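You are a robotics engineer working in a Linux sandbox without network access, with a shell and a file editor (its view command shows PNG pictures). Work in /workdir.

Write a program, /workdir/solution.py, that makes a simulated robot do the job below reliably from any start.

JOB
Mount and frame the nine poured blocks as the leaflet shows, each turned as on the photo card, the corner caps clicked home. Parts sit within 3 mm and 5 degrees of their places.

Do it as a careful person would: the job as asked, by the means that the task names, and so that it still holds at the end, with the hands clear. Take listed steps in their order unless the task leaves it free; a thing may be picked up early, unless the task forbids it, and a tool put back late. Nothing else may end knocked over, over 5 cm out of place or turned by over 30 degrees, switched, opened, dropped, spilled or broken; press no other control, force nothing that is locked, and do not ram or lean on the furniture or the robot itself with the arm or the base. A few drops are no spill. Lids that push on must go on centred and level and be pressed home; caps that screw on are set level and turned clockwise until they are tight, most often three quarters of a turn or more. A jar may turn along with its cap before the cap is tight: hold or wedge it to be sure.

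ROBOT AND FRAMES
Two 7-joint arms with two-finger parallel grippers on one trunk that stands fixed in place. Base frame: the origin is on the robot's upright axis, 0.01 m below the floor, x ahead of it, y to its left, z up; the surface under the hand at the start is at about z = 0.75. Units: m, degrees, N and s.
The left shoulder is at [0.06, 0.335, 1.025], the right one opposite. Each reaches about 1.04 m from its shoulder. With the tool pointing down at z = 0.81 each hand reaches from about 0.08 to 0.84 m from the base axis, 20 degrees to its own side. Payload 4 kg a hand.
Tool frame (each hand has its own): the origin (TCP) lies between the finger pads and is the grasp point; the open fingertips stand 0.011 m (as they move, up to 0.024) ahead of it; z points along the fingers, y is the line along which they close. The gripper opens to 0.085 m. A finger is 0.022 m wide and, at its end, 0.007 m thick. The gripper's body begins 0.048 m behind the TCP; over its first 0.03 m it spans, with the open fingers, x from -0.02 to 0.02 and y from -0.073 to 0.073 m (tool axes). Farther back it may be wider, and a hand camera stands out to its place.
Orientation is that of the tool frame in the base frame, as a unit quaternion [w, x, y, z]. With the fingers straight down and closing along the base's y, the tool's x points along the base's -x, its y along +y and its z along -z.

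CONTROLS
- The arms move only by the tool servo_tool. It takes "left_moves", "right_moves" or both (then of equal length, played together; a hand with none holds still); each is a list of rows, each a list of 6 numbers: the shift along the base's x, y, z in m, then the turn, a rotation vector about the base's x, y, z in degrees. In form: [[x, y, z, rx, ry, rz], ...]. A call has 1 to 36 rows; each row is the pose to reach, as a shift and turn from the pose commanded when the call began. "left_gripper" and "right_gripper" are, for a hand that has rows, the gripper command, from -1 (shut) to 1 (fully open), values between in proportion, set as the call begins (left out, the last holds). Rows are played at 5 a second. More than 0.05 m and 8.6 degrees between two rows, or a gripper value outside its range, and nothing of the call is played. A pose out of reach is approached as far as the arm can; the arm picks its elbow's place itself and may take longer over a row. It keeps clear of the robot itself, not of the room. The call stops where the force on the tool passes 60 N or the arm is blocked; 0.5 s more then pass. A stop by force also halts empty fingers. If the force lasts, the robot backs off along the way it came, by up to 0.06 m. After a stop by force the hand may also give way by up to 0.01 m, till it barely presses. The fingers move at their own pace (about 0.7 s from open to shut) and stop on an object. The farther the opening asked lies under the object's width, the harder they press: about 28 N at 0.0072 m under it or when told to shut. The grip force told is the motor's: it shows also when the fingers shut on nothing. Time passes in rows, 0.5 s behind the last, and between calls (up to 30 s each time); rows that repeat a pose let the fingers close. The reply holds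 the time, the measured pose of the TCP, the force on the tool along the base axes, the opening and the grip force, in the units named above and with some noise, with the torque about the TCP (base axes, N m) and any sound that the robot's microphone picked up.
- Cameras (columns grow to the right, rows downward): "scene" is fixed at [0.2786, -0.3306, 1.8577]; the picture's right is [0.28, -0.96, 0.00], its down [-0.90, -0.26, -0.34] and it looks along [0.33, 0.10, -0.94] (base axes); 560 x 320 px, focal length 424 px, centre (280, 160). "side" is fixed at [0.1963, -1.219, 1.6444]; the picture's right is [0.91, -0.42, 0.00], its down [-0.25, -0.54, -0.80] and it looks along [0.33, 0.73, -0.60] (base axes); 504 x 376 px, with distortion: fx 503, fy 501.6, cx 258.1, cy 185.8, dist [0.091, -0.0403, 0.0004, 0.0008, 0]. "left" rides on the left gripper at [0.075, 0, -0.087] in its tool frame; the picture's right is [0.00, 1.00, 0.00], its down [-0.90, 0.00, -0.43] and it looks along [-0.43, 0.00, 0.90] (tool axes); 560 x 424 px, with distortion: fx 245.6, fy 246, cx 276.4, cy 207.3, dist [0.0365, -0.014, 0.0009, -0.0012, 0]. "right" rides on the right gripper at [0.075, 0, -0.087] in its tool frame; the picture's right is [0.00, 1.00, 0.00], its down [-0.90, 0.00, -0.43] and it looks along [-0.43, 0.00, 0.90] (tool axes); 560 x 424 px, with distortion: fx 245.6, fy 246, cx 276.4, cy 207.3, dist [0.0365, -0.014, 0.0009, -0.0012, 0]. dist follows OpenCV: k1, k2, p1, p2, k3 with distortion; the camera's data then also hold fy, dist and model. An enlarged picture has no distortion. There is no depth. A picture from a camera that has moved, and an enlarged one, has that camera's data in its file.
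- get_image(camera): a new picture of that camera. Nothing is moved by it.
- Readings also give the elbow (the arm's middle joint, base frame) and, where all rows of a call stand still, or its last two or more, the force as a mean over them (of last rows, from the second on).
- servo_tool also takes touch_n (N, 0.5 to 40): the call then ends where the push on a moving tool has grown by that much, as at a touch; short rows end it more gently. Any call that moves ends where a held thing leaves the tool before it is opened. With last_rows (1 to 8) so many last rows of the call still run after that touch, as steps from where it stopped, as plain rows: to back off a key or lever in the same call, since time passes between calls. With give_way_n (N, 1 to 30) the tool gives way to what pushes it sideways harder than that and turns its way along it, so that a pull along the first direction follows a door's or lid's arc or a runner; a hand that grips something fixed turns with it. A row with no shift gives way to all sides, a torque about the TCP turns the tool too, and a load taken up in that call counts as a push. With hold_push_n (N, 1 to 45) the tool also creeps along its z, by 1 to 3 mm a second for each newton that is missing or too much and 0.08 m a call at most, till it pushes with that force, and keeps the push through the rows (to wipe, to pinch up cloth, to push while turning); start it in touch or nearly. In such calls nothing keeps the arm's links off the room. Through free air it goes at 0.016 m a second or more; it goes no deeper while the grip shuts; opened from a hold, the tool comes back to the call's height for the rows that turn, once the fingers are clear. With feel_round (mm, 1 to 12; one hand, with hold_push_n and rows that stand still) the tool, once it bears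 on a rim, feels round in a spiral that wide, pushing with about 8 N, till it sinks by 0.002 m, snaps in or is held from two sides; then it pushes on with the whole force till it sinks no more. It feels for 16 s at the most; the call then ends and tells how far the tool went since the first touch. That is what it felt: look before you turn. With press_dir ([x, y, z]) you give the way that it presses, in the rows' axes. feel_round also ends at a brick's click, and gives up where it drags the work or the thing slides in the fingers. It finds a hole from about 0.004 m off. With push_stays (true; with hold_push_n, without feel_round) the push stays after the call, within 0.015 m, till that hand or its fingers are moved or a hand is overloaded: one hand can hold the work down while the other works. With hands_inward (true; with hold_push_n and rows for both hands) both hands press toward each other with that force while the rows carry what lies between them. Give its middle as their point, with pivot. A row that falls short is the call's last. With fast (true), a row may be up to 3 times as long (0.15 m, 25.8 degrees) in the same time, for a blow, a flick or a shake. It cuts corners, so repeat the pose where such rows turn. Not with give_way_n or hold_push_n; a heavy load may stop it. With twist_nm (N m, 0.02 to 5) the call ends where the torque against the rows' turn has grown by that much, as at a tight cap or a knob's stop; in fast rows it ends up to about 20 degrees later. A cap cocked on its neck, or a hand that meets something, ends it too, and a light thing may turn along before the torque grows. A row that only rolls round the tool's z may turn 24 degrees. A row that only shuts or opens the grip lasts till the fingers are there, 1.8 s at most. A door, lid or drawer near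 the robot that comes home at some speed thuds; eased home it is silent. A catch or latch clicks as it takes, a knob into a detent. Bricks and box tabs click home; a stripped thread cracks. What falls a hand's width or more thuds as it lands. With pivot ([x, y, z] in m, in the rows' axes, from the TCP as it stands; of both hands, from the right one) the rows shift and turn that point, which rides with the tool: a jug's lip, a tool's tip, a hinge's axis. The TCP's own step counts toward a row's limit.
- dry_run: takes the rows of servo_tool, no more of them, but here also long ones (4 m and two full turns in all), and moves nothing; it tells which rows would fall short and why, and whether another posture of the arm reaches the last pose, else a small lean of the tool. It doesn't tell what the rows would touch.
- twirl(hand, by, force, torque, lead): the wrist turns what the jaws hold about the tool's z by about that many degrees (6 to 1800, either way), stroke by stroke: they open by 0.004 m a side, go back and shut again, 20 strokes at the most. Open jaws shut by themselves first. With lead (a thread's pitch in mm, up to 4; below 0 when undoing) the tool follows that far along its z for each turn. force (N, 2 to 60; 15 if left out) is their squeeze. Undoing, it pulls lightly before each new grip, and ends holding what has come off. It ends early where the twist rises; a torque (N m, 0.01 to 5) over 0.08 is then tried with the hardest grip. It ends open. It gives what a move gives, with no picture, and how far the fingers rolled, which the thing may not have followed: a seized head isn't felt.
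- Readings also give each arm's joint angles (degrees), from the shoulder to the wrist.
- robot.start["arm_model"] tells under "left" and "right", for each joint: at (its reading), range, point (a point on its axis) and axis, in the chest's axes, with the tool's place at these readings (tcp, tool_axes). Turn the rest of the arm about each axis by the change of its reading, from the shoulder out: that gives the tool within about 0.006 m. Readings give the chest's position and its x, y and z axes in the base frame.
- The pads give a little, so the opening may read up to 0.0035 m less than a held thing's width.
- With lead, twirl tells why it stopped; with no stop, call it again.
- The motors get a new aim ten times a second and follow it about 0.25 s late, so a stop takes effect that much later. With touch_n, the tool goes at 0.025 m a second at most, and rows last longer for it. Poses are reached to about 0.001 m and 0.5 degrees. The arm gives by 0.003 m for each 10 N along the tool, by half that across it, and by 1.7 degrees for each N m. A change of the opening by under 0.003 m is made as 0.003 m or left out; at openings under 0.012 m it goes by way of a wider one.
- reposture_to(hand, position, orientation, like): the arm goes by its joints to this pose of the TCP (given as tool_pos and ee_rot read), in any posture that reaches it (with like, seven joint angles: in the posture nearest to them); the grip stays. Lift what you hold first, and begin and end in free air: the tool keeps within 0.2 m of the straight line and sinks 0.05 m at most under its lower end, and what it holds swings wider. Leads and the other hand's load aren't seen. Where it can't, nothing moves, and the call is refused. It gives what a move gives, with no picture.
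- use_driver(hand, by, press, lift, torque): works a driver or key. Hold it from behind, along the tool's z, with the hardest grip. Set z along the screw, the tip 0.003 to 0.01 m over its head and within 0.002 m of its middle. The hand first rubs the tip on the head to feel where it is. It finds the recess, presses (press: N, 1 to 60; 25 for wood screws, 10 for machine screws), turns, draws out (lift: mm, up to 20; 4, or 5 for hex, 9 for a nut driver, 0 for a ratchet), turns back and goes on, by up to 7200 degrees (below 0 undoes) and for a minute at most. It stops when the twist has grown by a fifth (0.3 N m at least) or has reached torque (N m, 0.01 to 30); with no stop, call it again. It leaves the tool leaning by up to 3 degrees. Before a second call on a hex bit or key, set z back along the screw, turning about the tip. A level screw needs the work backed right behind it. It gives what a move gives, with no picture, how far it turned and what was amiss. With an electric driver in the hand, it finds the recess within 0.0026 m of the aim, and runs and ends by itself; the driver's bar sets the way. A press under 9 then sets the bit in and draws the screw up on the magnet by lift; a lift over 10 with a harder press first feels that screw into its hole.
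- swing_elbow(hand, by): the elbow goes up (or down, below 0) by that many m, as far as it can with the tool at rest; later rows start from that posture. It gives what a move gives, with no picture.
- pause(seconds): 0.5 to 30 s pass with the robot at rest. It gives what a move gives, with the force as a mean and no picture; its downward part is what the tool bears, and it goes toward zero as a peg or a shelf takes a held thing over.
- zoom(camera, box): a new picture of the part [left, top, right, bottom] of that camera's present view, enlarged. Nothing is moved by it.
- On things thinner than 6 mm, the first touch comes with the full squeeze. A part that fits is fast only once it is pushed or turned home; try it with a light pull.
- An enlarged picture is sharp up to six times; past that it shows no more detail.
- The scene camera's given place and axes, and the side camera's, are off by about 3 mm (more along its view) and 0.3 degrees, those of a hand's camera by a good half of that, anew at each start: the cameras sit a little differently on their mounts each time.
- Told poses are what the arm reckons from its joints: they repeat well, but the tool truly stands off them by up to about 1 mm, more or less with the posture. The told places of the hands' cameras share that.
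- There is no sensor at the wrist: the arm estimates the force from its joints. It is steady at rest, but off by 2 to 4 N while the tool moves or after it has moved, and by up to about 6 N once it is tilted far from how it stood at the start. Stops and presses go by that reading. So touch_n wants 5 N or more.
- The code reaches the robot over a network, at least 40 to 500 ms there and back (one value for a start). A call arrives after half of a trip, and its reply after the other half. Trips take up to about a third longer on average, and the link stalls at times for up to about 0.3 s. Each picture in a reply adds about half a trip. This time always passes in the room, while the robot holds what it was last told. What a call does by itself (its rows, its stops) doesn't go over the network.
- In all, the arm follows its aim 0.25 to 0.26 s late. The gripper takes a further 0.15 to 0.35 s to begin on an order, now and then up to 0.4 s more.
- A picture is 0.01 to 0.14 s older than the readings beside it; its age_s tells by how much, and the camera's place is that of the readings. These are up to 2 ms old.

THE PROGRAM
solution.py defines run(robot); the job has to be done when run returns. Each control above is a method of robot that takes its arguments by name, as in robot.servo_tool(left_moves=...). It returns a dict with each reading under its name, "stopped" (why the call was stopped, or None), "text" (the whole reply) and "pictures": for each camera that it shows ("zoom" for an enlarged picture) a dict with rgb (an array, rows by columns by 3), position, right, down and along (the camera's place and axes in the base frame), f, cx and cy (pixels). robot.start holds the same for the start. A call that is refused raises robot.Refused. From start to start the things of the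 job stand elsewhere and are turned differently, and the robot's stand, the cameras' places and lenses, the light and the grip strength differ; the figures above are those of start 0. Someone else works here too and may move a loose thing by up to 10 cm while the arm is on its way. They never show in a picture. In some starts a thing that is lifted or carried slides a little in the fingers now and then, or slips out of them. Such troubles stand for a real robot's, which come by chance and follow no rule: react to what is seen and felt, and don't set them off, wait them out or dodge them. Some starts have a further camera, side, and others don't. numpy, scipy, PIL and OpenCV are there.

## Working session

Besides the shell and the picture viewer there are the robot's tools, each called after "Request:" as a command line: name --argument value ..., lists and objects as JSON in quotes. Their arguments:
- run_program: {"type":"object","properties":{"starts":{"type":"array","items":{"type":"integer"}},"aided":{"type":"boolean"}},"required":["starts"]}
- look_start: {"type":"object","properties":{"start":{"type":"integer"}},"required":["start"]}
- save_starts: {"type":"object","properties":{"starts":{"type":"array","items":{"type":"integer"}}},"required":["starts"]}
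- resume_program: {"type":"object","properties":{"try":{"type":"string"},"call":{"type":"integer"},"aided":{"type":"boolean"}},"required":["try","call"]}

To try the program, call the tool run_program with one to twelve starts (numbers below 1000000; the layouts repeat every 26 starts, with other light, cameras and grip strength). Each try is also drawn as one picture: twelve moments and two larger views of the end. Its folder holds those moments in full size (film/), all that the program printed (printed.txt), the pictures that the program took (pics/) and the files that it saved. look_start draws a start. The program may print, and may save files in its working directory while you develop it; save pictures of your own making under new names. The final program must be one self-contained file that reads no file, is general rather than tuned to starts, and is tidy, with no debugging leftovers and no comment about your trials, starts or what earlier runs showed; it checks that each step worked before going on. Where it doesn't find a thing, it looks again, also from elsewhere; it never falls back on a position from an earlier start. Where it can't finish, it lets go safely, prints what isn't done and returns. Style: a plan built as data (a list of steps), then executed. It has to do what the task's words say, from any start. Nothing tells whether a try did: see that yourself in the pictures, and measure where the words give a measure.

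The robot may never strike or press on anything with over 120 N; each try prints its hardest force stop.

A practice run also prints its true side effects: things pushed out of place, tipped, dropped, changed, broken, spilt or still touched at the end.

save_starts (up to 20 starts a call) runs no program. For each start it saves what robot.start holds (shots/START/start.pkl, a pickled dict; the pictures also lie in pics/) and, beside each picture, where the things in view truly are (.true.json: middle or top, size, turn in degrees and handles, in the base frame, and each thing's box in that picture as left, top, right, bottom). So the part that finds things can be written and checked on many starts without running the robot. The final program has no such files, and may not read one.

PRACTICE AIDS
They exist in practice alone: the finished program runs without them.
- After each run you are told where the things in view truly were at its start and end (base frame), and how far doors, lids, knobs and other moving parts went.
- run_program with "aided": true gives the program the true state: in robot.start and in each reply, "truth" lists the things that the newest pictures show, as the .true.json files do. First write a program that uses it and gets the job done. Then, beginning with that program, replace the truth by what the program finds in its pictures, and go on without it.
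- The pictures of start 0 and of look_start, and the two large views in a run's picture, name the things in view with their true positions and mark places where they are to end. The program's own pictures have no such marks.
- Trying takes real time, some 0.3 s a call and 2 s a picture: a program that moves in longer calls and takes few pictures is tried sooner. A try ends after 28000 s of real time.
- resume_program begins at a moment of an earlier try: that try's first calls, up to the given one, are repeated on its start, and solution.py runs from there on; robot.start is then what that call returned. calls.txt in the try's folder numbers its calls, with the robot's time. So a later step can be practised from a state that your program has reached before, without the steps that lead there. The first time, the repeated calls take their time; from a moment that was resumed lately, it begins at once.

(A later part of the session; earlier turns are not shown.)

View /tmp/m.png

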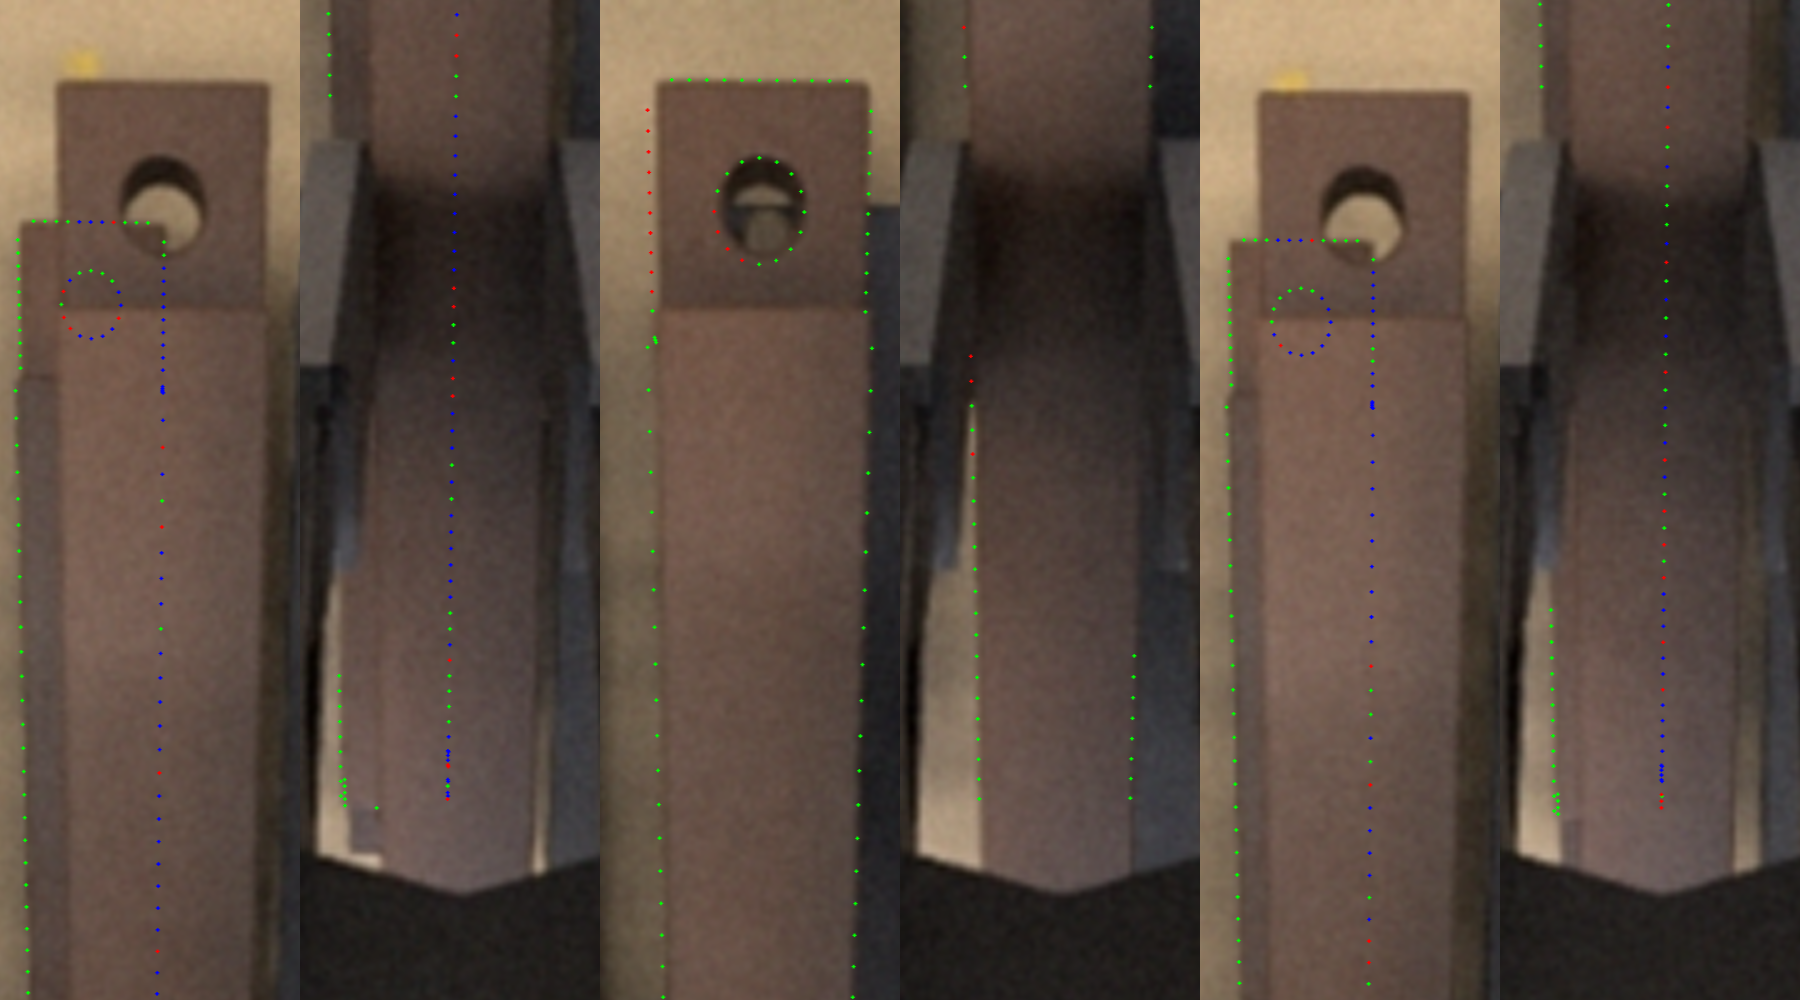

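```bash
cd /workdir && wc -l src/*.py rec.py && cat src/p1_base.py
```

```text
  444 src/p1_base.py
   56 src/p2_card.py
  212 src/p2_parts.py
  138 src/p3_rig.py
  153 src/p4_plan.py
  307 src/p5_bench.py
  352 src/p6_job.py
   54 src/p7_run.py
   46 rec.py
 1762 total
"""Mounts nine poured blocks on their backing board and frames them.

The job is a list of steps (make_plan) that Job carries out. Everything is found with
the two hand cameras, which are first calibrated on the board. Poses are 4 x 4 matrices
in the base frame; a part's origin is the middle of its underside. The board's x points
to its hanger, and a block's x to the top of its tile on the photo card.
"""
import contextlib
import dataclasses
import itertools
from dataclasses import dataclass, field

import cv2
import numpy as np
from scipy import ndimage
from scipy.optimize import least_squares, linear_sum_assignment
from scipy.spatial.transform import Rotation

# The kit (m).
BOARD = np.array([0.254, 0.234, 0.015])
POCKET, POCKET_DEPTH, PITCH = 0.0462, 0.003, 0.062
PIN_X, PIN_Y, PIN_RADIUS, PIN_TOP = 0.118, 0.108, 0.003, 0.036
LAP, HOLE_RADIUS, CAP_RIM = 0.018, 0.0037, 0.010
PHOTO, TILE, TILE_PITCH = 0.248, 0.0714, 0.0814
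SIZE = {"block": np.array([0.045, 0.045, 0.018]), "long rail": np.array([0.254, 0.018, 0.014]),
        "short rail": np.array([0.234, 0.018, 0.014]), "cap": np.array([0.016, 0.016, 0.012])}
COUNT = {"block": 1, "long rail": 2, "short rail": 2, "cap": 4}    # of parts that are alike
ROUNDING = {"block": 0.001, "long rail": 0.0005, "short rail": 0.0005}
POCKETS = [np.array([(1 - row) * PITCH, (1 - column) * PITCH, BOARD[2] - POCKET_DEPTH])
           for row in range(3) for column in range(3)]
PINS = [np.array([x, y, 0.0]) for x in (PIN_X, -PIN_X) for y in (PIN_Y, -PIN_Y)]

# The robot (m).
HANDS = ("right", "left")
SIDE = {"right": -1, "left": 1}
SHOULDER = {hand: np.array([0.06, 0.335 * SIDE[hand], 1.025]) for hand in HANDS}
UPPER_ARM, FOREARM, WRIST_TO_TCP, REACH, FULL_OPENING = 0.421, 0.314, 0.3095, 0.72, 0.085
LEAST_BEND = 17.0     # degrees; a straighter wrist may flip over
NOMINAL_TABLE = 0.742
UP = np.array([0.0, 0.0, 1.0])
SIDEWAYS = np.array([[1.0, 0, 0], [0, 1, 0], [-1, 0, 0], [0, -1, 0]])
CORNERS = np.array(list(itertools.product((-1, 1), repeat=3)), float)


class Trouble(Exception):
    """Something did not work out; the step it belongs to may be tried again."""


# ---------------------------------------------------------------- geometry

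def frame(position=(0, 0, 0), yaw=0.0, rotation=None):
    pose = np.eye(4)
    c, s = np.cos(np.radians(yaw)), np.sin(np.radians(yaw))
    pose[:3, :3] = [[c, -s, 0], [s, c, 0], [0, 0, 1]] if rotation is None else rotation
    pose[:3, 3] = position
    return pose


def inverse(pose):
    return frame(-pose[:3, :3].T @ pose[:3, 3], rotation=pose[:3, :3].T)


def apply(pose, points):
    return np.asarray(points, float) @ pose[:3, :3].T + pose[:3, 3]


def shifted(pose, shift):
    return frame(shift) @ pose


def at_height(pose, z):
    return shifted(pose, UP * (z - pose[2, 3]))


def from_twist(twist):
    return frame(twist[:3], rotation=cv2.Rodrigues(np.array(twist[3:6], float))[0])


def to_twist(pose):
    return np.r_[pose[:3, 3], Rotation.from_matrix(pose[:3, :3]).as_rotvec()]


def wrap(angle, period=360.0):
    return (angle + period / 2) % period - period / 2


def heading(vector):
    return np.degrees(np.arctan2(vector[..., 1], vector[..., 0]))


def yaw_of(pose):
    """Where the x axis of an upright part, or of a tool with its fingers down, points."""
    return wrap(heading(pose[..., :3, 1]) - 90 * np.sign(pose[..., 2, 2]))


def tilt_of(pose):
    return np.degrees(np.arccos(np.clip(pose[2, 2], -1, 1)))


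def unit(vectors):
    return vectors / (np.linalg.norm(vectors, axis=-1, keepdims=True) + 1e-12)


def apart(pose, other):
    return np.linalg.norm(pose[:2, 3] - other[:2, 3])


def grid(xs, ys, z=0.0):
    x, y = np.meshgrid(xs, ys, indexing="ij")
    return np.stack([x, y, np.full_like(x, z)], axis=-1)


def tool_pose(position, yaw, lean=0.0, roll=0.0):
    """Fingers down, the camera on the side that yaw points to, the fingertips swung that way by lean."""
    turn = Rotation.from_euler("ZYX", [yaw, -lean, 180 + roll], degrees=True)
    return frame(position, rotation=turn.as_matrix())


def bearing(hand, position):
    return heading(np.asarray(position) - SHOULDER[hand])


def tool_numbers(hand, pose):
    """Position, yaw, lean and roll; yaw is unwrapped about the middle of the wrist's range."""
    yaw, pitch, roll = Rotation.from_matrix(pose[:3, :3]).as_euler("ZYX", degrees=True)
    middle = bearing(hand, wrist_of(pose))
    return np.r_[pose[:3, 3], middle + wrap(yaw - middle), -pitch, wrap(roll - 180)]


def wrist_of(pose):
    return pose[..., :3, 3] - WRIST_TO_TCP * pose[..., :3, 2]


def stretch(hand, pose):
    return np.linalg.norm(wrist_of(pose) - SHOULDER[hand], axis=-1)


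def wrist_angles(hand, pose):
    """With the elbow up: how far the tool is bent down from the forearm's line, and the last joint's angle."""
    arm = wrist_of(pose) - SHOULDER[hand]
    length, outward = np.linalg.norm(arm, axis=-1, keepdims=True), unit(arm * [1, 1, 0])
    rise = np.arcsin(arm[..., 2:] / length) - np.arccos(
        np.clip((FOREARM ** 2 + length ** 2 - UPPER_ARM ** 2) / (2 * FOREARM * length), -1, 1))
    forearm, below = np.cos(rise) * outward + np.sin(rise) * UP, np.sin(rise) * outward - np.cos(rise) * UP
    bend = np.arcsin(np.clip((pose[..., :3, 2] * below).sum(-1), -1, 1))
    return np.degrees(bend), heading((forearm[..., None] * pose[..., :3, :3]).sum(-2))


def reachable(hand, pose, spare=0.0):
    wrist = wrist_of(pose)
    bend, twist = wrist_angles(hand, pose)
    return ((stretch(hand, pose) < REACH - spare) & (wrist[..., 0] > 0.2)
            & (np.linalg.norm((wrist - SHOULDER[hand])[..., :2], axis=-1) > 0.27)
            & (bend > LEAST_BEND + 200 * spare) & (abs(twist) < 152 - 500 * spare)
            & (abs(wrap(yaw_of(pose) - bearing(hand, wrist))) < 170))


def fingertip(opening):
    """How far the fingertips stand ahead of the TCP."""
    return np.sqrt(0.0565 ** 2 - (opening / 2 - 0.0065) ** 2) - 0.0325


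def gripper_hulls(opening):
    """The gripper as convex pieces, each given by its corners in the tool frame."""
    def piece(*sections):
        return np.array([[sign * x, y, z] for x, inner, outer, z in sections
                         for sign in (-1, 1) for y in (inner, outer)])
    y, z = opening / 2, fingertip(opening)
    half = [piece((0.011, y, y + 0.007, z), (0.011, y, y + 0.0145, z - 0.038)),
            piece((0.0135, y, y + 0.021, z - 0.037), (0.0145, y + 0.004, y + 0.026, z - 0.068)),
            piece((0.0135, y + 0.015, y + 0.03, z - 0.046), (0.0145, 0.03, 0.068, -0.09)),
            piece((0.0195, y + 0.001, y + 0.02, z - 0.046), (0.0195, 0.004, 0.022, -0.087))]
    return half + [hull * [1, -1, 1] for hull in half] + [
        piece((0.02, -0.022, 0.022, -0.055), (0.031, -0.04, 0.04, -0.085))]


CAMERA_MOUNT = frame([0.075, 0, -0.087], rotation=np.array([[0, -0.9028, -0.43], [1, 0, 0], [0, -0.43, 0.9028]]))


# ---------------------------------------------------------------- pictures

class View:
    """A picture of a hand camera, with the means to go between the room and its pixels."""

    def __init__(self, picture, tool, opening, correction):
        self.rgb = np.ascontiguousarray(picture["rgb"])
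        self.colours = self.rgb.astype(np.float32)
        self.focal = np.array([picture["f"], picture.get("fy", picture["f"])], float)
        self.centre = np.array([picture["cx"], picture["cy"]], float) - 0.5
        self.distortion = np.array(picture.get("dist", np.zeros(5)), float)
        u, _, vt = np.linalg.svd(np.array([picture["right"], picture["down"], picture["along"]], float).T)
        self.told = frame(picture["position"], rotation=u @ vt)
        self.tool, self.opening = tool, opening
        self.correct(correction)

    def correct(self, correction):
        """Takes on a correction of the camera's mount and masks the gripper."""
        self.pose = self.told @ correction
        self.eye = self.pose[:3, 3]
        self.free = np.ones(self.rgb.shape[:2], np.uint8)
        for hull in gripper_hulls(self.opening):
            corners = (hull[:, None] + 0.0012 * CORNERS).reshape(-1, 3)
            pixels = self.project(apply(self.tool, corners))
            cv2.fillConvexPoly(self.free, cv2.convexHull(np.clip(pixels, -2e4, 2e4).astype(np.int32)), 0)

    def project(self, points):
        local = (points - self.eye) @ self.pose[:3, :3]
        depth = np.maximum(local[..., 2], 1e-3)
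        x, y = local[..., 0] / depth, local[..., 1] / depth
        if self.distortion.any():
            k1, k2, p1, p2, k3 = self.distortion
            r2 = np.minimum(x * x + y * y, 2.5)
            gain = 1 + r2 * (k1 + r2 * (k2 + r2 * k3)) + 2 * np.clip(p1 * y + p2 * x, -0.01, 0.01)
            x, y = x * gain + p2 * r2, y * gain + p1 * r2
        return np.stack([x, y], axis=-1) * self.focal + self.centre

    def normalised(self, pixels):
        scaled = (np.asarray(pixels, float).reshape(-1, 1, 2) - self.centre) / self.focal
        return cv2.undistortPoints(scaled, np.eye(3), self.distortion).reshape(-1, 2)

    def read(self, pixels):
        """Colours at a 2-D array of pixels, and which of them show the room."""
        pixels = np.clip(pixels, -10, 1e4).astype(np.float32)
        colours = cv2.remap(self.colours, pixels, None, cv2.INTER_LINEAR, borderMode=cv2.BORDER_REPLICATE)
        return colours, cv2.remap(self.free, pixels, None, cv2.INTER_NEAREST) > 0

    def sample(self, points):
        return self.read(self.project(points))

    def shows(self, points):
        pixels = np.clip(self.project(np.reshape(points, (-1, 1, 3))), -10, 1e4).astype(np.float32)
        return cv2.remap(self.free, pixels, None, cv2.INTER_NEAREST).ravel() > 0


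def hidden(eye, points, boxes):
    """Which points lie, as seen from eye, behind one of the boxes (pose, half sizes)."""
    result = np.zeros(len(points), bool)
    for pose, half in boxes:
        back = inverse(pose)
        start = apply(back, points)
        way = apply(back, eye) - start + 1e-12
        first, second = (-half - start) / way, (half - start) / way
        enter, leave = np.minimum(first, second).max(1), np.maximum(first, second).min(1)
        result |= (enter < leave) & (leave > 0) & (enter < 1)
    return result


# ---------------------------------------------------------------- fitting outlines
# An outline is an array of rows: a point, the edge's direction there, and the way out of the
# thing across that edge.

def edge(start, end, outward, spacing=0.004, margin=0.002):
    start, end = np.asarray(start, float), np.asarray(end, float)
    length = np.linalg.norm(end - start)
    along = (end - start) / length
    steps = np.linspace(margin, length - margin, max(2, int(length / spacing)))
    return np.hstack([start + steps[:, None] * along, np.tile(np.r_[along, outward], (len(steps), 1))])


def ring(centre, radius, count=32):
    angles = np.linspace(0, 2 * np.pi, count, endpoint=False)
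    outward = np.c_[np.cos(angles), np.sin(angles), np.zeros(count)]
    return np.hstack([centre + radius * outward, np.cross(UP, outward), outward])


def flanks(centre, radius, low, high, eye, spacing):
    """The two upright sides of a cylinder as seen from eye."""
    across = unit(np.cross(UP, eye - centre))
    return np.vstack([edge(centre + radius * side + UP * low, centre + radius * side + UP * high,
                           side, spacing, 0.001) for side in (across, -across)])


def turned_inside_out(outline):
    return outline * np.r_[np.ones(6), -np.ones(3)]


def slope(profiles):
    return ndimage.gaussian_filter1d(profiles, 2.0, axis=1, order=1, mode="nearest")


def dark_to_light(colours):
    red = colours @ np.float32([0.6, 0.4, 0.0])
    return slope(red) / (red.mean(1, keepdims=True) + 20)


def any_change(colours):
    return np.linalg.norm(slope(colours), axis=2) / (1.7 * colours.mean((1, 2))[:, None] + 30)


@dataclass
class Fit:
    pose: np.ndarray
    share: float = 0.0
    count: int = 0
    information: np.ndarray = field(default_factory=lambda: np.zeros((6, 6)))

    def good(self, share=0.6, count=20):
        return self.share >= share and self.count >= count


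def seek_edges(view, pose, outline, reach, contrast, blockers):
    """Looks across each visible outline point for the edge in the picture."""
    points = apply(pose, outline[:, :3])
    visible = view.shows(points) & ~hidden(view.eye, points, blockers)
    if not visible.any():
        return None
    outline, points = outline[visible], points[visible]
    pixels = view.project(points)
    along = unit(view.project(points + 1e-4 * outline[:, 3:6] @ pose[:3, :3].T) - pixels)
    out = view.project(points + 1e-4 * outline[:, 6:9] @ pose[:3, :3].T) - pixels
    normal = along[:, ::-1] * [1, -1]
    normal *= np.where((normal * out).sum(1) < 0, -1, 1)[:, None]
    scale = view.focal[0] / np.maximum((points - view.eye) @ view.pose[:3, 2], 0.03)
    span = np.maximum(reach * scale, 2.0)
    steps = np.arange(-np.ceil(span.max()) - 2, np.ceil(span.max()) + 2.1, 0.5)
    lines = pixels[:, None] + steps[:, None] * normal[:, None]
    reads = [view.read(lines + offset * along[:, None]) for offset in (-1.5, 0, 1.5)]
    strength = contrast(sum(colours for colours, _ in reads) / 3) * reads[1][1]
    peaks = (strength == ndimage.maximum_filter1d(strength, 3, axis=1)) & (abs(steps) <= span[:, None])
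    rating = np.where(peaks, strength * (1 - 0.6 * (steps / span[:, None]) ** 2), 0)
    best, rows = np.clip(rating.argmax(1), 1, len(steps) - 2), np.arange(len(points))
    before, top, after = (strength[rows, best + k] for k in (-1, 0, 1))
    offset = steps[best] + 0.25 * np.clip((after - before) / np.maximum(2 * top - before - after, 1e-9), -1, 1)
    weight = np.clip((top * peaks[rows, best] - 0.004) / 0.012, 0, 1)
    return view, outline[:, :3], pixels + offset[:, None] * normal, normal, weight, scale


def fit_outline(views, pose, outline, slack, reaches, contrast=dark_to_light, blockers=()):
    """Moves pose till outline(eye) lies on the edges in the views.

    slack tells how far the pose may be off along and about its own axes (m, degrees).
    """
    start = pose
    stiffness = np.diag(1 / np.r_[slack[:3], np.radians(slack[3:])] ** 2)
    nudges = [from_twist(1e-5 * row) for row in np.eye(6)]
    for reach in reaches:
        found = [seek_edges(view, pose, outline(apply(inverse(pose), view.eye)), reach, contrast, blockers)
                 for view in views]
        found = [item for item in found if item is not None]
        if not found:
            return Fit(start)
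        weight, scale = (np.concatenate([item[k] for item in found]) for k in (4, 5))
        noise = np.maximum(0.45, 0.00012 * scale)

        def misfit(trial):
            return np.concatenate([((view.project(apply(trial, points)) - pixels) * normal).sum(1)
                                   for view, points, pixels, normal, _, _ in found])

        for shrink in (1.0, 0.6, 0.4, 0.25, 0.15, 0.15):
            error = misfit(pose)
            jacobian = np.stack([(misfit(pose @ nudge) - error) / 1e-5 for nudge in nudges], axis=1)
            width = np.maximum(2 * noise, shrink * reach * scale)
            trust = weight / (1 + (error / width) ** 2) ** 2 / (2 * noise) ** 2
            information = jacobian.T @ (jacobian * trust[:, None])
            pull = jacobian.T @ (trust * error) + stiffness @ to_twist(inverse(start) @ pose)
            pose = pose @ from_twist(-np.linalg.solve(information + stiffness, pull))
    agrees = (abs(misfit(pose)) < 2.5 * noise) & (weight > 0.15)
    return Fit(pose, agrees.mean(), int(agrees.sum()), information)


# ---------------------------------------------------------------- the board

def pin_outline(eye, pin):
    """The sides and the far rim of a pin, which is light on a dark ground."""
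    rim = ring(pin + UP * (PIN_TOP - 0.001), PIN_RADIUS, 24)
    far = ((eye - rim[:, :3]) * rim[:, 6:]).sum(1) < 0
    return turned_inside_out(np.vstack([rim[far], flanks(pin, PIN_RADIUS, BOARD[2], PIN_TOP - 0.001, eye, 0.002)]))


def board_outline(eye, empty=range(9), rails=()):
    """The edges of the dark mat, of its empty pockets and of the pins; rails are the places of mounted ones."""
    rows = [pin_outline(eye, pin) for pin in PINS]
    for centre, half, sign in [(np.zeros(3), BOARD / 2, 1)] + [(POCKETS[k], np.full(3, POCKET / 2), -1) for k in empty]:
        for normal in SIDEWAYS:
            middle, along = centre + half * normal, half * np.cross(UP, normal)
            if (eye - middle) @ (sign * normal) > 0:
                middle[2] = BOARD[2] - POCKET_DEPTH
            else:
                middle[2] = BOARD[2] + SIZE["long rail"][2] * any(sign > 0 and rail @ normal > 0.1 for rail in rails)
            rows.append(edge(middle - along, middle + along, sign * normal, 0.005 if sign < 0 else 0.003, 0.004))
    return np.vstack(rows)


def spot_board(view, table, empty):
    """A rough pose of the board (either way round) from the pattern of its dark mat, and a score."""
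    cell = 0.004
    points = grid(np.arange(0.15, 1.1, cell), np.arange(-0.65, 0.65, cell), table + BOARD[2])
    colours, seen = view.sample(points)
    warmth = np.log(colours[..., 0] + 8) * 2 - np.log(colours[..., 2] + 8)
    dark = np.where(seen, np.clip((np.percentile(warmth[seen], 65) - warmth - 0.6) / 0.3, -1, 1), 0)
    local = grid(*[np.arange(-48, 49) * cell] * 2)
    best = (-1.0, None)
    for yaw in range(-90, 90, 3):
        x, y, _ = np.moveaxis(apply(frame(yaw=-yaw), local), -1, 0)
        outside = np.maximum(abs(x) - BOARD[0] / 2, abs(y) - BOARD[1] / 2)
        pocket = ((np.maximum(abs(wrap(x, PITCH)), abs(wrap(y, PITCH))) < POCKET / 2)
                  & (np.maximum(abs(x), abs(y)) < 1.5 * PITCH))
        mat = (outside < 0) & ~pocket
        light = ((outside > 0) & (outside < 0.012)) | (pocket & (len(empty) > 4))
        pattern = (mat / mat.sum() - light / light.sum()) / 2
        score = cv2.filter2D(dark.astype(np.float32), -1, pattern.astype(np.float32), borderType=cv2.BORDER_CONSTANT)
        if score.max() > best[0]:
            best = (score.max(), frame([*points.reshape(-1, 3)[score.argmax(), :2], table], yaw))
    return best


def goldness(colours):
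    logs = np.log(colours + 8.0)
    return (logs[..., 0] + logs[..., 1]) / 2 - logs[..., 2]


def hanger_evidence(view, board):
    """How much the place beyond the board's +x edge looks like the brass hanger; None if unseen."""
    points = apply(board, grid(BOARD[0] / 2 + np.arange(0.004, 0.026, 0.001), np.arange(-0.02, 0.02, 0.001), 0.004))
    colours, seen = view.sample(points)
    if not seen.all():
        return None
    gold = goldness(colours)
    halves = np.split(gold - np.percentile(gold, 30), 2, axis=1)
    return min(np.percentile(half, 92) for half in halves)


def calibrate(views, fits, board):
    """The camera mount's correction and the board's pose that make all views of the board agree.

    The board's height is known from touching it.
    """
    arm = np.diag(np.r_[[0.00025] * 3, [0.0008] * 3] ** 2)
    weights = [np.linalg.cholesky(np.linalg.inv(np.linalg.inv(fit.information + np.eye(6)) + arm)).T for fit in fits]
    seen = [inverse(view.pose) @ fit.pose for view, fit in zip(views, fits)]

    def level(x):
        return frame(board[:3, 3] + x[6:9], yaw_of(board) + np.degrees(x[9]))

    def misfit(x):
        back, correction = inverse(level(x)), from_twist(x[:6])
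        return np.concatenate([weight @ to_twist(back @ view.told @ correction @ pose)
                               for weight, view, pose in zip(weights, views, seen)]
                              + [x[:3] / 0.002, x[3:6] / 0.004, x[8:9] / 0.0003])

    x = least_squares(misfit, np.zeros(10), x_scale=1e-3, loss="soft_l1", f_scale=2.0).x
    return from_twist(x[:6]), level(x)
```

```bash
cd /workdir && cat src/p2_parts.py
```

```text
# ---------------------------------------------------------------- loose parts

class Overhead:
    """A view laid flat on a level plane, with its colours told relative to the table's."""

    CELL = 0.002

    def __init__(self, view, z, centre=None, radius=0.44):
        centre = view.eye if centre is None else centre
        steps = np.arange(-radius, radius, self.CELL)
        self.points = grid(centre[0] + steps, centre[1] + steps, z)
        self.colours, self.seen = view.sample(self.points)
        self.light, self.red, self.gold = np.moveaxis(tones(self.colours) - table_tone(view), -1, 0)

    def bare(self):
        return looks_bare(self.light, self.red, self.gold) & self.seen

    def brown(self):
        tinted = (3 * self.red - 2 * self.gold > 0.08) & (self.red > -0.02) & self.seen
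        return tinted * np.clip((-self.light - 0.1) / 0.3, 0, 1)

    def mean_over(self, values, inner, outer):
        """The mean of values over a ring round each cell."""
        count = int(outer / self.CELL) + 1
        distance = np.hypot(*np.mgrid[-count:count + 1, -count:count + 1]) * self.CELL
        return smear(values, (distance >= inner) & (distance <= outer))

    def peaks(self, score, least, spacing):
        top = (score > least) & (score == ndimage.maximum_filter(score, int(2 * spacing / self.CELL) | 1))
        return sorted(zip(*np.nonzero(top)), key=lambda cell: -score[cell])


def smear(values, kernel):
    return cv2.filter2D(np.float32(values), -1, np.float32(kernel / kernel.sum()), borderType=cv2.BORDER_CONSTANT)


def tones(colours):
    """Lightness, redness and goldness on a logarithmic scale."""
    logs = np.log(colours + 8.0)
    return np.stack([logs[..., 1], logs[..., 0] - logs[..., 1], goldness(colours)], axis=-1)


def table_tone(view):
    """The commonest light, warm colour of a view."""
    values = tones(cv2.blur(view.rgb, (5, 5))[::5, ::5][view.free[::5, ::5] > 0].astype(np.float32))
    values = values[values[:, 0] > np.percentile(values[:, 0], 92) - 0.55]
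    trials = values[::len(values) // 150 + 1]
    alike = (abs(values - trials[:, None]) < [0.3, 0.05, 0.08]).all(2)
    return np.median(values[alike[np.argmax(alike.sum(1) * np.clip(trials[:, 2], 0.02, 0.2))]], axis=0)


def looks_bare(light, red, gold):
    return (light > -0.6) & (light < 0.5) & (abs(red) < 0.12) & (gold > -0.14 + 0.2 * np.maximum(light, 0)) & (gold < 0.2)


def contrasts(patches):
    """Colour patches (..., pixels, 3) as unit vectors that don't depend on light and glare."""
    centred = patches - patches.mean(-2, keepdims=True)
    return unit(centred.reshape(*patches.shape[:-2], -1)).astype(np.float32)


def tile_colours(tile, points, blur):
    """What the top of a block shows at points of its own frame."""
    pixel = SIZE["block"][0] / len(tile)
    where = (points[..., 1::-1] / pixel + len(tile) / 2 - 0.5).astype(np.float32)
    return cv2.remap(cv2.GaussianBlur(tile, (0, 0), blur / pixel), where, None, cv2.INTER_LINEAR,
                     borderMode=cv2.BORDER_REPLICATE)


def spot_blocks(overhead, tiles):
    """(likeness, tile number, pose) wherever the top of a block looks like one of the tiles."""
    rows, columns = np.mgrid[-10:11, -10:11]
    disc = np.hypot(rows, columns) <= 10.5
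    offsets = np.c_[rows[disc], columns[disc], np.zeros(disc.sum())] * overhead.CELL
    yaws = np.arange(0, 360, 6)
    turned = np.array([apply(frame(yaw=-yaw), offsets) for yaw in yaws])
    bank = np.vstack([contrasts(tile_colours(tile, turned, 0.0014)) for tile in tiles.values()])
    colours = cv2.GaussianBlur(overhead.colours, (0, 0), 0.5)
    likely = (overhead.mean_over(overhead.bare(), 0, 0.02) < 0.7) & (overhead.mean_over(overhead.seen, 0, 0.021) > 0.98)
    score, choice = np.zeros(likely.shape), np.zeros(likely.shape, int)
    cells = np.argwhere(likely)
    for chunk in np.array_split(cells, len(cells) // 2000 + 1):
        if len(chunk):
            i, j = chunk.T
            patches = colours[np.clip(i[:, None] + rows[disc], 0, len(colours) - 1),
                              np.clip(j[:, None] + columns[disc], 0, len(colours) - 1)]
            likeness = contrasts(patches) @ bank.T
            score[i, j], choice[i, j] = likeness.max(1), likeness.argmax(1)
    return [(score[cell], list(tiles)[choice[cell] // len(yaws)],
             frame(overhead.points[cell] - UP * SIZE["block"][2], yaws[choice[cell] % len(yaws)]))
            for cell in overhead.peaks(score, 0.55, 0.016)]


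def match_block(view, pose, tile, slack):
    """Moves a block's pose till its top lies on its tile's pattern; gives the pose and the likeness."""
    steps = np.linspace(-0.0205, 0.0205, 42)
    points = grid(steps, steps, SIZE["block"][2])
    start, slack = pose, np.r_[slack[:3], np.radians(slack[3:])]
    wanted, likeness = tile_colours(tile, points, 0.0004), 0.0
    for blur in (2.5, 1.0):
        seen = view.sample(apply(pose, points))[1].astype(np.float32)
        if seen.mean() < 0.5:
            return start, 0.0

        def pattern(colours):
            def smooth(width):
                return (cv2.GaussianBlur(colours * seen[..., None], (0, 0), width)
                        / (cv2.GaussianBlur(seen, (0, 0), width)[..., None] + 1e-6))
            return contrasts((smooth(blur) - smooth(9.0))[seen > 0])

        def shown(trial):
            return pattern(view.sample(apply(trial, points))[0])

        target = pattern(wanted)
        nudges = np.diag([2e-4] * 3 + [1e-2] * 3)
        for _ in range(6):
            now = shown(pose)
            jacobian = np.stack([(shown(pose @ from_twist(n)) - now) / n.sum() for n in nudges], axis=1) / 0.03
            pull = jacobian.T @ (now - target) / 0.03 + to_twist(inverse(start) @ pose) / slack ** 2
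            pose = pose @ from_twist(-np.linalg.solve(jacobian.T @ jacobian + np.diag(slack ** -2.0), pull))
        likeness = float(shown(pose) @ target)
    return pose, likeness


def spot_rails(overhead):
    """(score, pose) for each long, narrow brown bar."""
    brown = overhead.brown()
    local = grid(*[np.arange(-72, 73) * overhead.CELL] * 2)
    yaws = np.arange(-90, 90, 2.5)
    score, choice = np.full(brown.shape, -1.0), np.zeros(brown.shape)
    for yaw in yaws:
        x, y, _ = np.moveaxis(abs(apply(frame(yaw=-yaw), local)), -1, 0)
        bar = np.clip((0.14 - x) / 0.035, 0, 1) * np.clip((0.011 - y) / 0.005, 0, 1)
        value = smear(brown, bar) - smear(brown, (x < 0.12) & (abs(y - 0.018) < 0.003))
        choice[value > score] = yaw
        score = np.maximum(score, value)
    return [(score[cell], frame(overhead.points[cell] - UP * SIZE["long rail"][2] / 2, choice[cell]))
            for cell in overhead.peaks(score, 0.52, 0.014)]


def spot_caps(overhead, on_table):
    """(score, pose) for each small brass spot, with on_table only for those that the bare table surrounds."""
    gold = np.clip(overhead.gold, 0, 0.5) * overhead.seen * (overhead.red < 0.7 * overhead.gold)
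    score = overhead.mean_over(gold, 0, 0.008) - 1.5 * overhead.mean_over(gold, 0.013, 0.018)
    if on_table:
        score *= overhead.mean_over(overhead.bare(), 0.013, 0.02) > 0.55
    return [(score[cell], frame(overhead.points[cell] - UP * SIZE["cap"][2] / 2))
            for cell in overhead.peaks(score, 0.22, 0.012)]


def solids(kind):
    """A part as boxes (pose in its frame, half sizes)."""
    half = SIZE[kind] / 2
    if "rail" not in kind:
        return [(frame(UP * half), half)]
    tongue = half[2] * (0.5 if kind == "long rail" else 1.5)
    return [(frame(UP * half), half - [LAP, 0, 0])] + [
        (frame([end * (half[0] - LAP / 2), 0, tongue]), np.array([LAP, LAP, half[2]]) / 2) for end in (1, -1)]


def part_outline(kind, eye):
    """A part's silhouette as seen from eye (in its own frame), with the holes of a rail."""
    if kind == "cap":
        radius = SIZE[kind][0] / 2
        foot, rim = ring(np.zeros(3), radius, 48), ring(UP * CAP_RIM, radius, 48)
        wall_seen = ((eye - foot[:, :3]) * foot[:, 6:]).sum(1) > 0
        sides = [flanks(np.zeros(3), radius, 0, CAP_RIM, eye, 0.0015)] if wall_seen.sum() > 18 else []
        return np.vstack([foot[wall_seen != (eye[2] < 0)], rim[wall_seen != (eye[2] > CAP_RIM)], *sides])
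    rows = []
    for pose, half in solids(kind):
        normals = [sign * axis for axis in np.eye(3) for sign in (1, -1)]
        facing = [(eye - pose[:3, 3] - half * normal) @ normal > 0 for normal in normals]
        for (a, front), (b, back) in itertools.permutations(zip(normals, facing), 2):
            if front and not back and a @ b == 0:
                middle, along = pose[:3, 3] + half * (a + b), half * np.cross(a, b)
                grazing = unit(np.cross(along, eye - middle))
                middle += ROUNDING[kind] * (grazing * np.sign(grazing @ (a + b)) - a - b)
                spacing = 0.003 if np.linalg.norm(along) > 0.05 else 0.0015
                rows.append(edge(middle - along, middle + along, a + b, spacing, 0.002))
    rows = np.vstack(rows)
    beside = rows[:, :3] + 0.0008 * rows[:, 6:]
    rows = [rows[~hidden(eye, 2 * beside - eye, solids(kind))]]
    if "rail" in kind:
        length, _, height = SIZE[kind]
        top = height / 2 if kind == "long rail" else height
        holes = np.vstack([ring([end * (length - LAP) / 2, 0, top], HOLE_RADIUS, 16) for end in (1, -1)])
        rows.append(holes[~hidden(eye, holes[:, :3] + 0.0003 * UP, solids(kind))])
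    return np.vstack(rows)


def fit_part(views, kind, pose, slack, reaches, blockers=()):
    return fit_outline(views, pose, lambda eye: part_outline(kind, eye), slack, reaches, any_change, blockers)


def rail_ends(view, kind, pose):
    """How well each end of a rail agrees with the view."""
    def end_outline(eye, sign):
        rows = part_outline(kind, eye)
        return rows[(sign * rows[:, 0] > SIZE[kind][0] / 2 - LAP + 0.002) & (abs(rows[:, 3]) < 0.99)]
    return [fit_outline([view], pose, lambda eye: end_outline(eye, sign), [1e-5] * 3 + [1e-3] * 3, (0.002,), any_change)
            for sign in (1, -1)]


def identify_rail(view, pose, slack):
    """(quality, kind, pose) of the rail that lies at about this pose."""
    options = []
    for kind in ("long rail", "short rail"):
        fit = fit_part([view], kind, pose, slack, (0.007, 0.004, 0.002))
        options.append((fit.share * min(end.share for end in rail_ends(view, kind, fit.pose)), kind, fit.pose))
    return max(options, key=lambda option: option[0])
```

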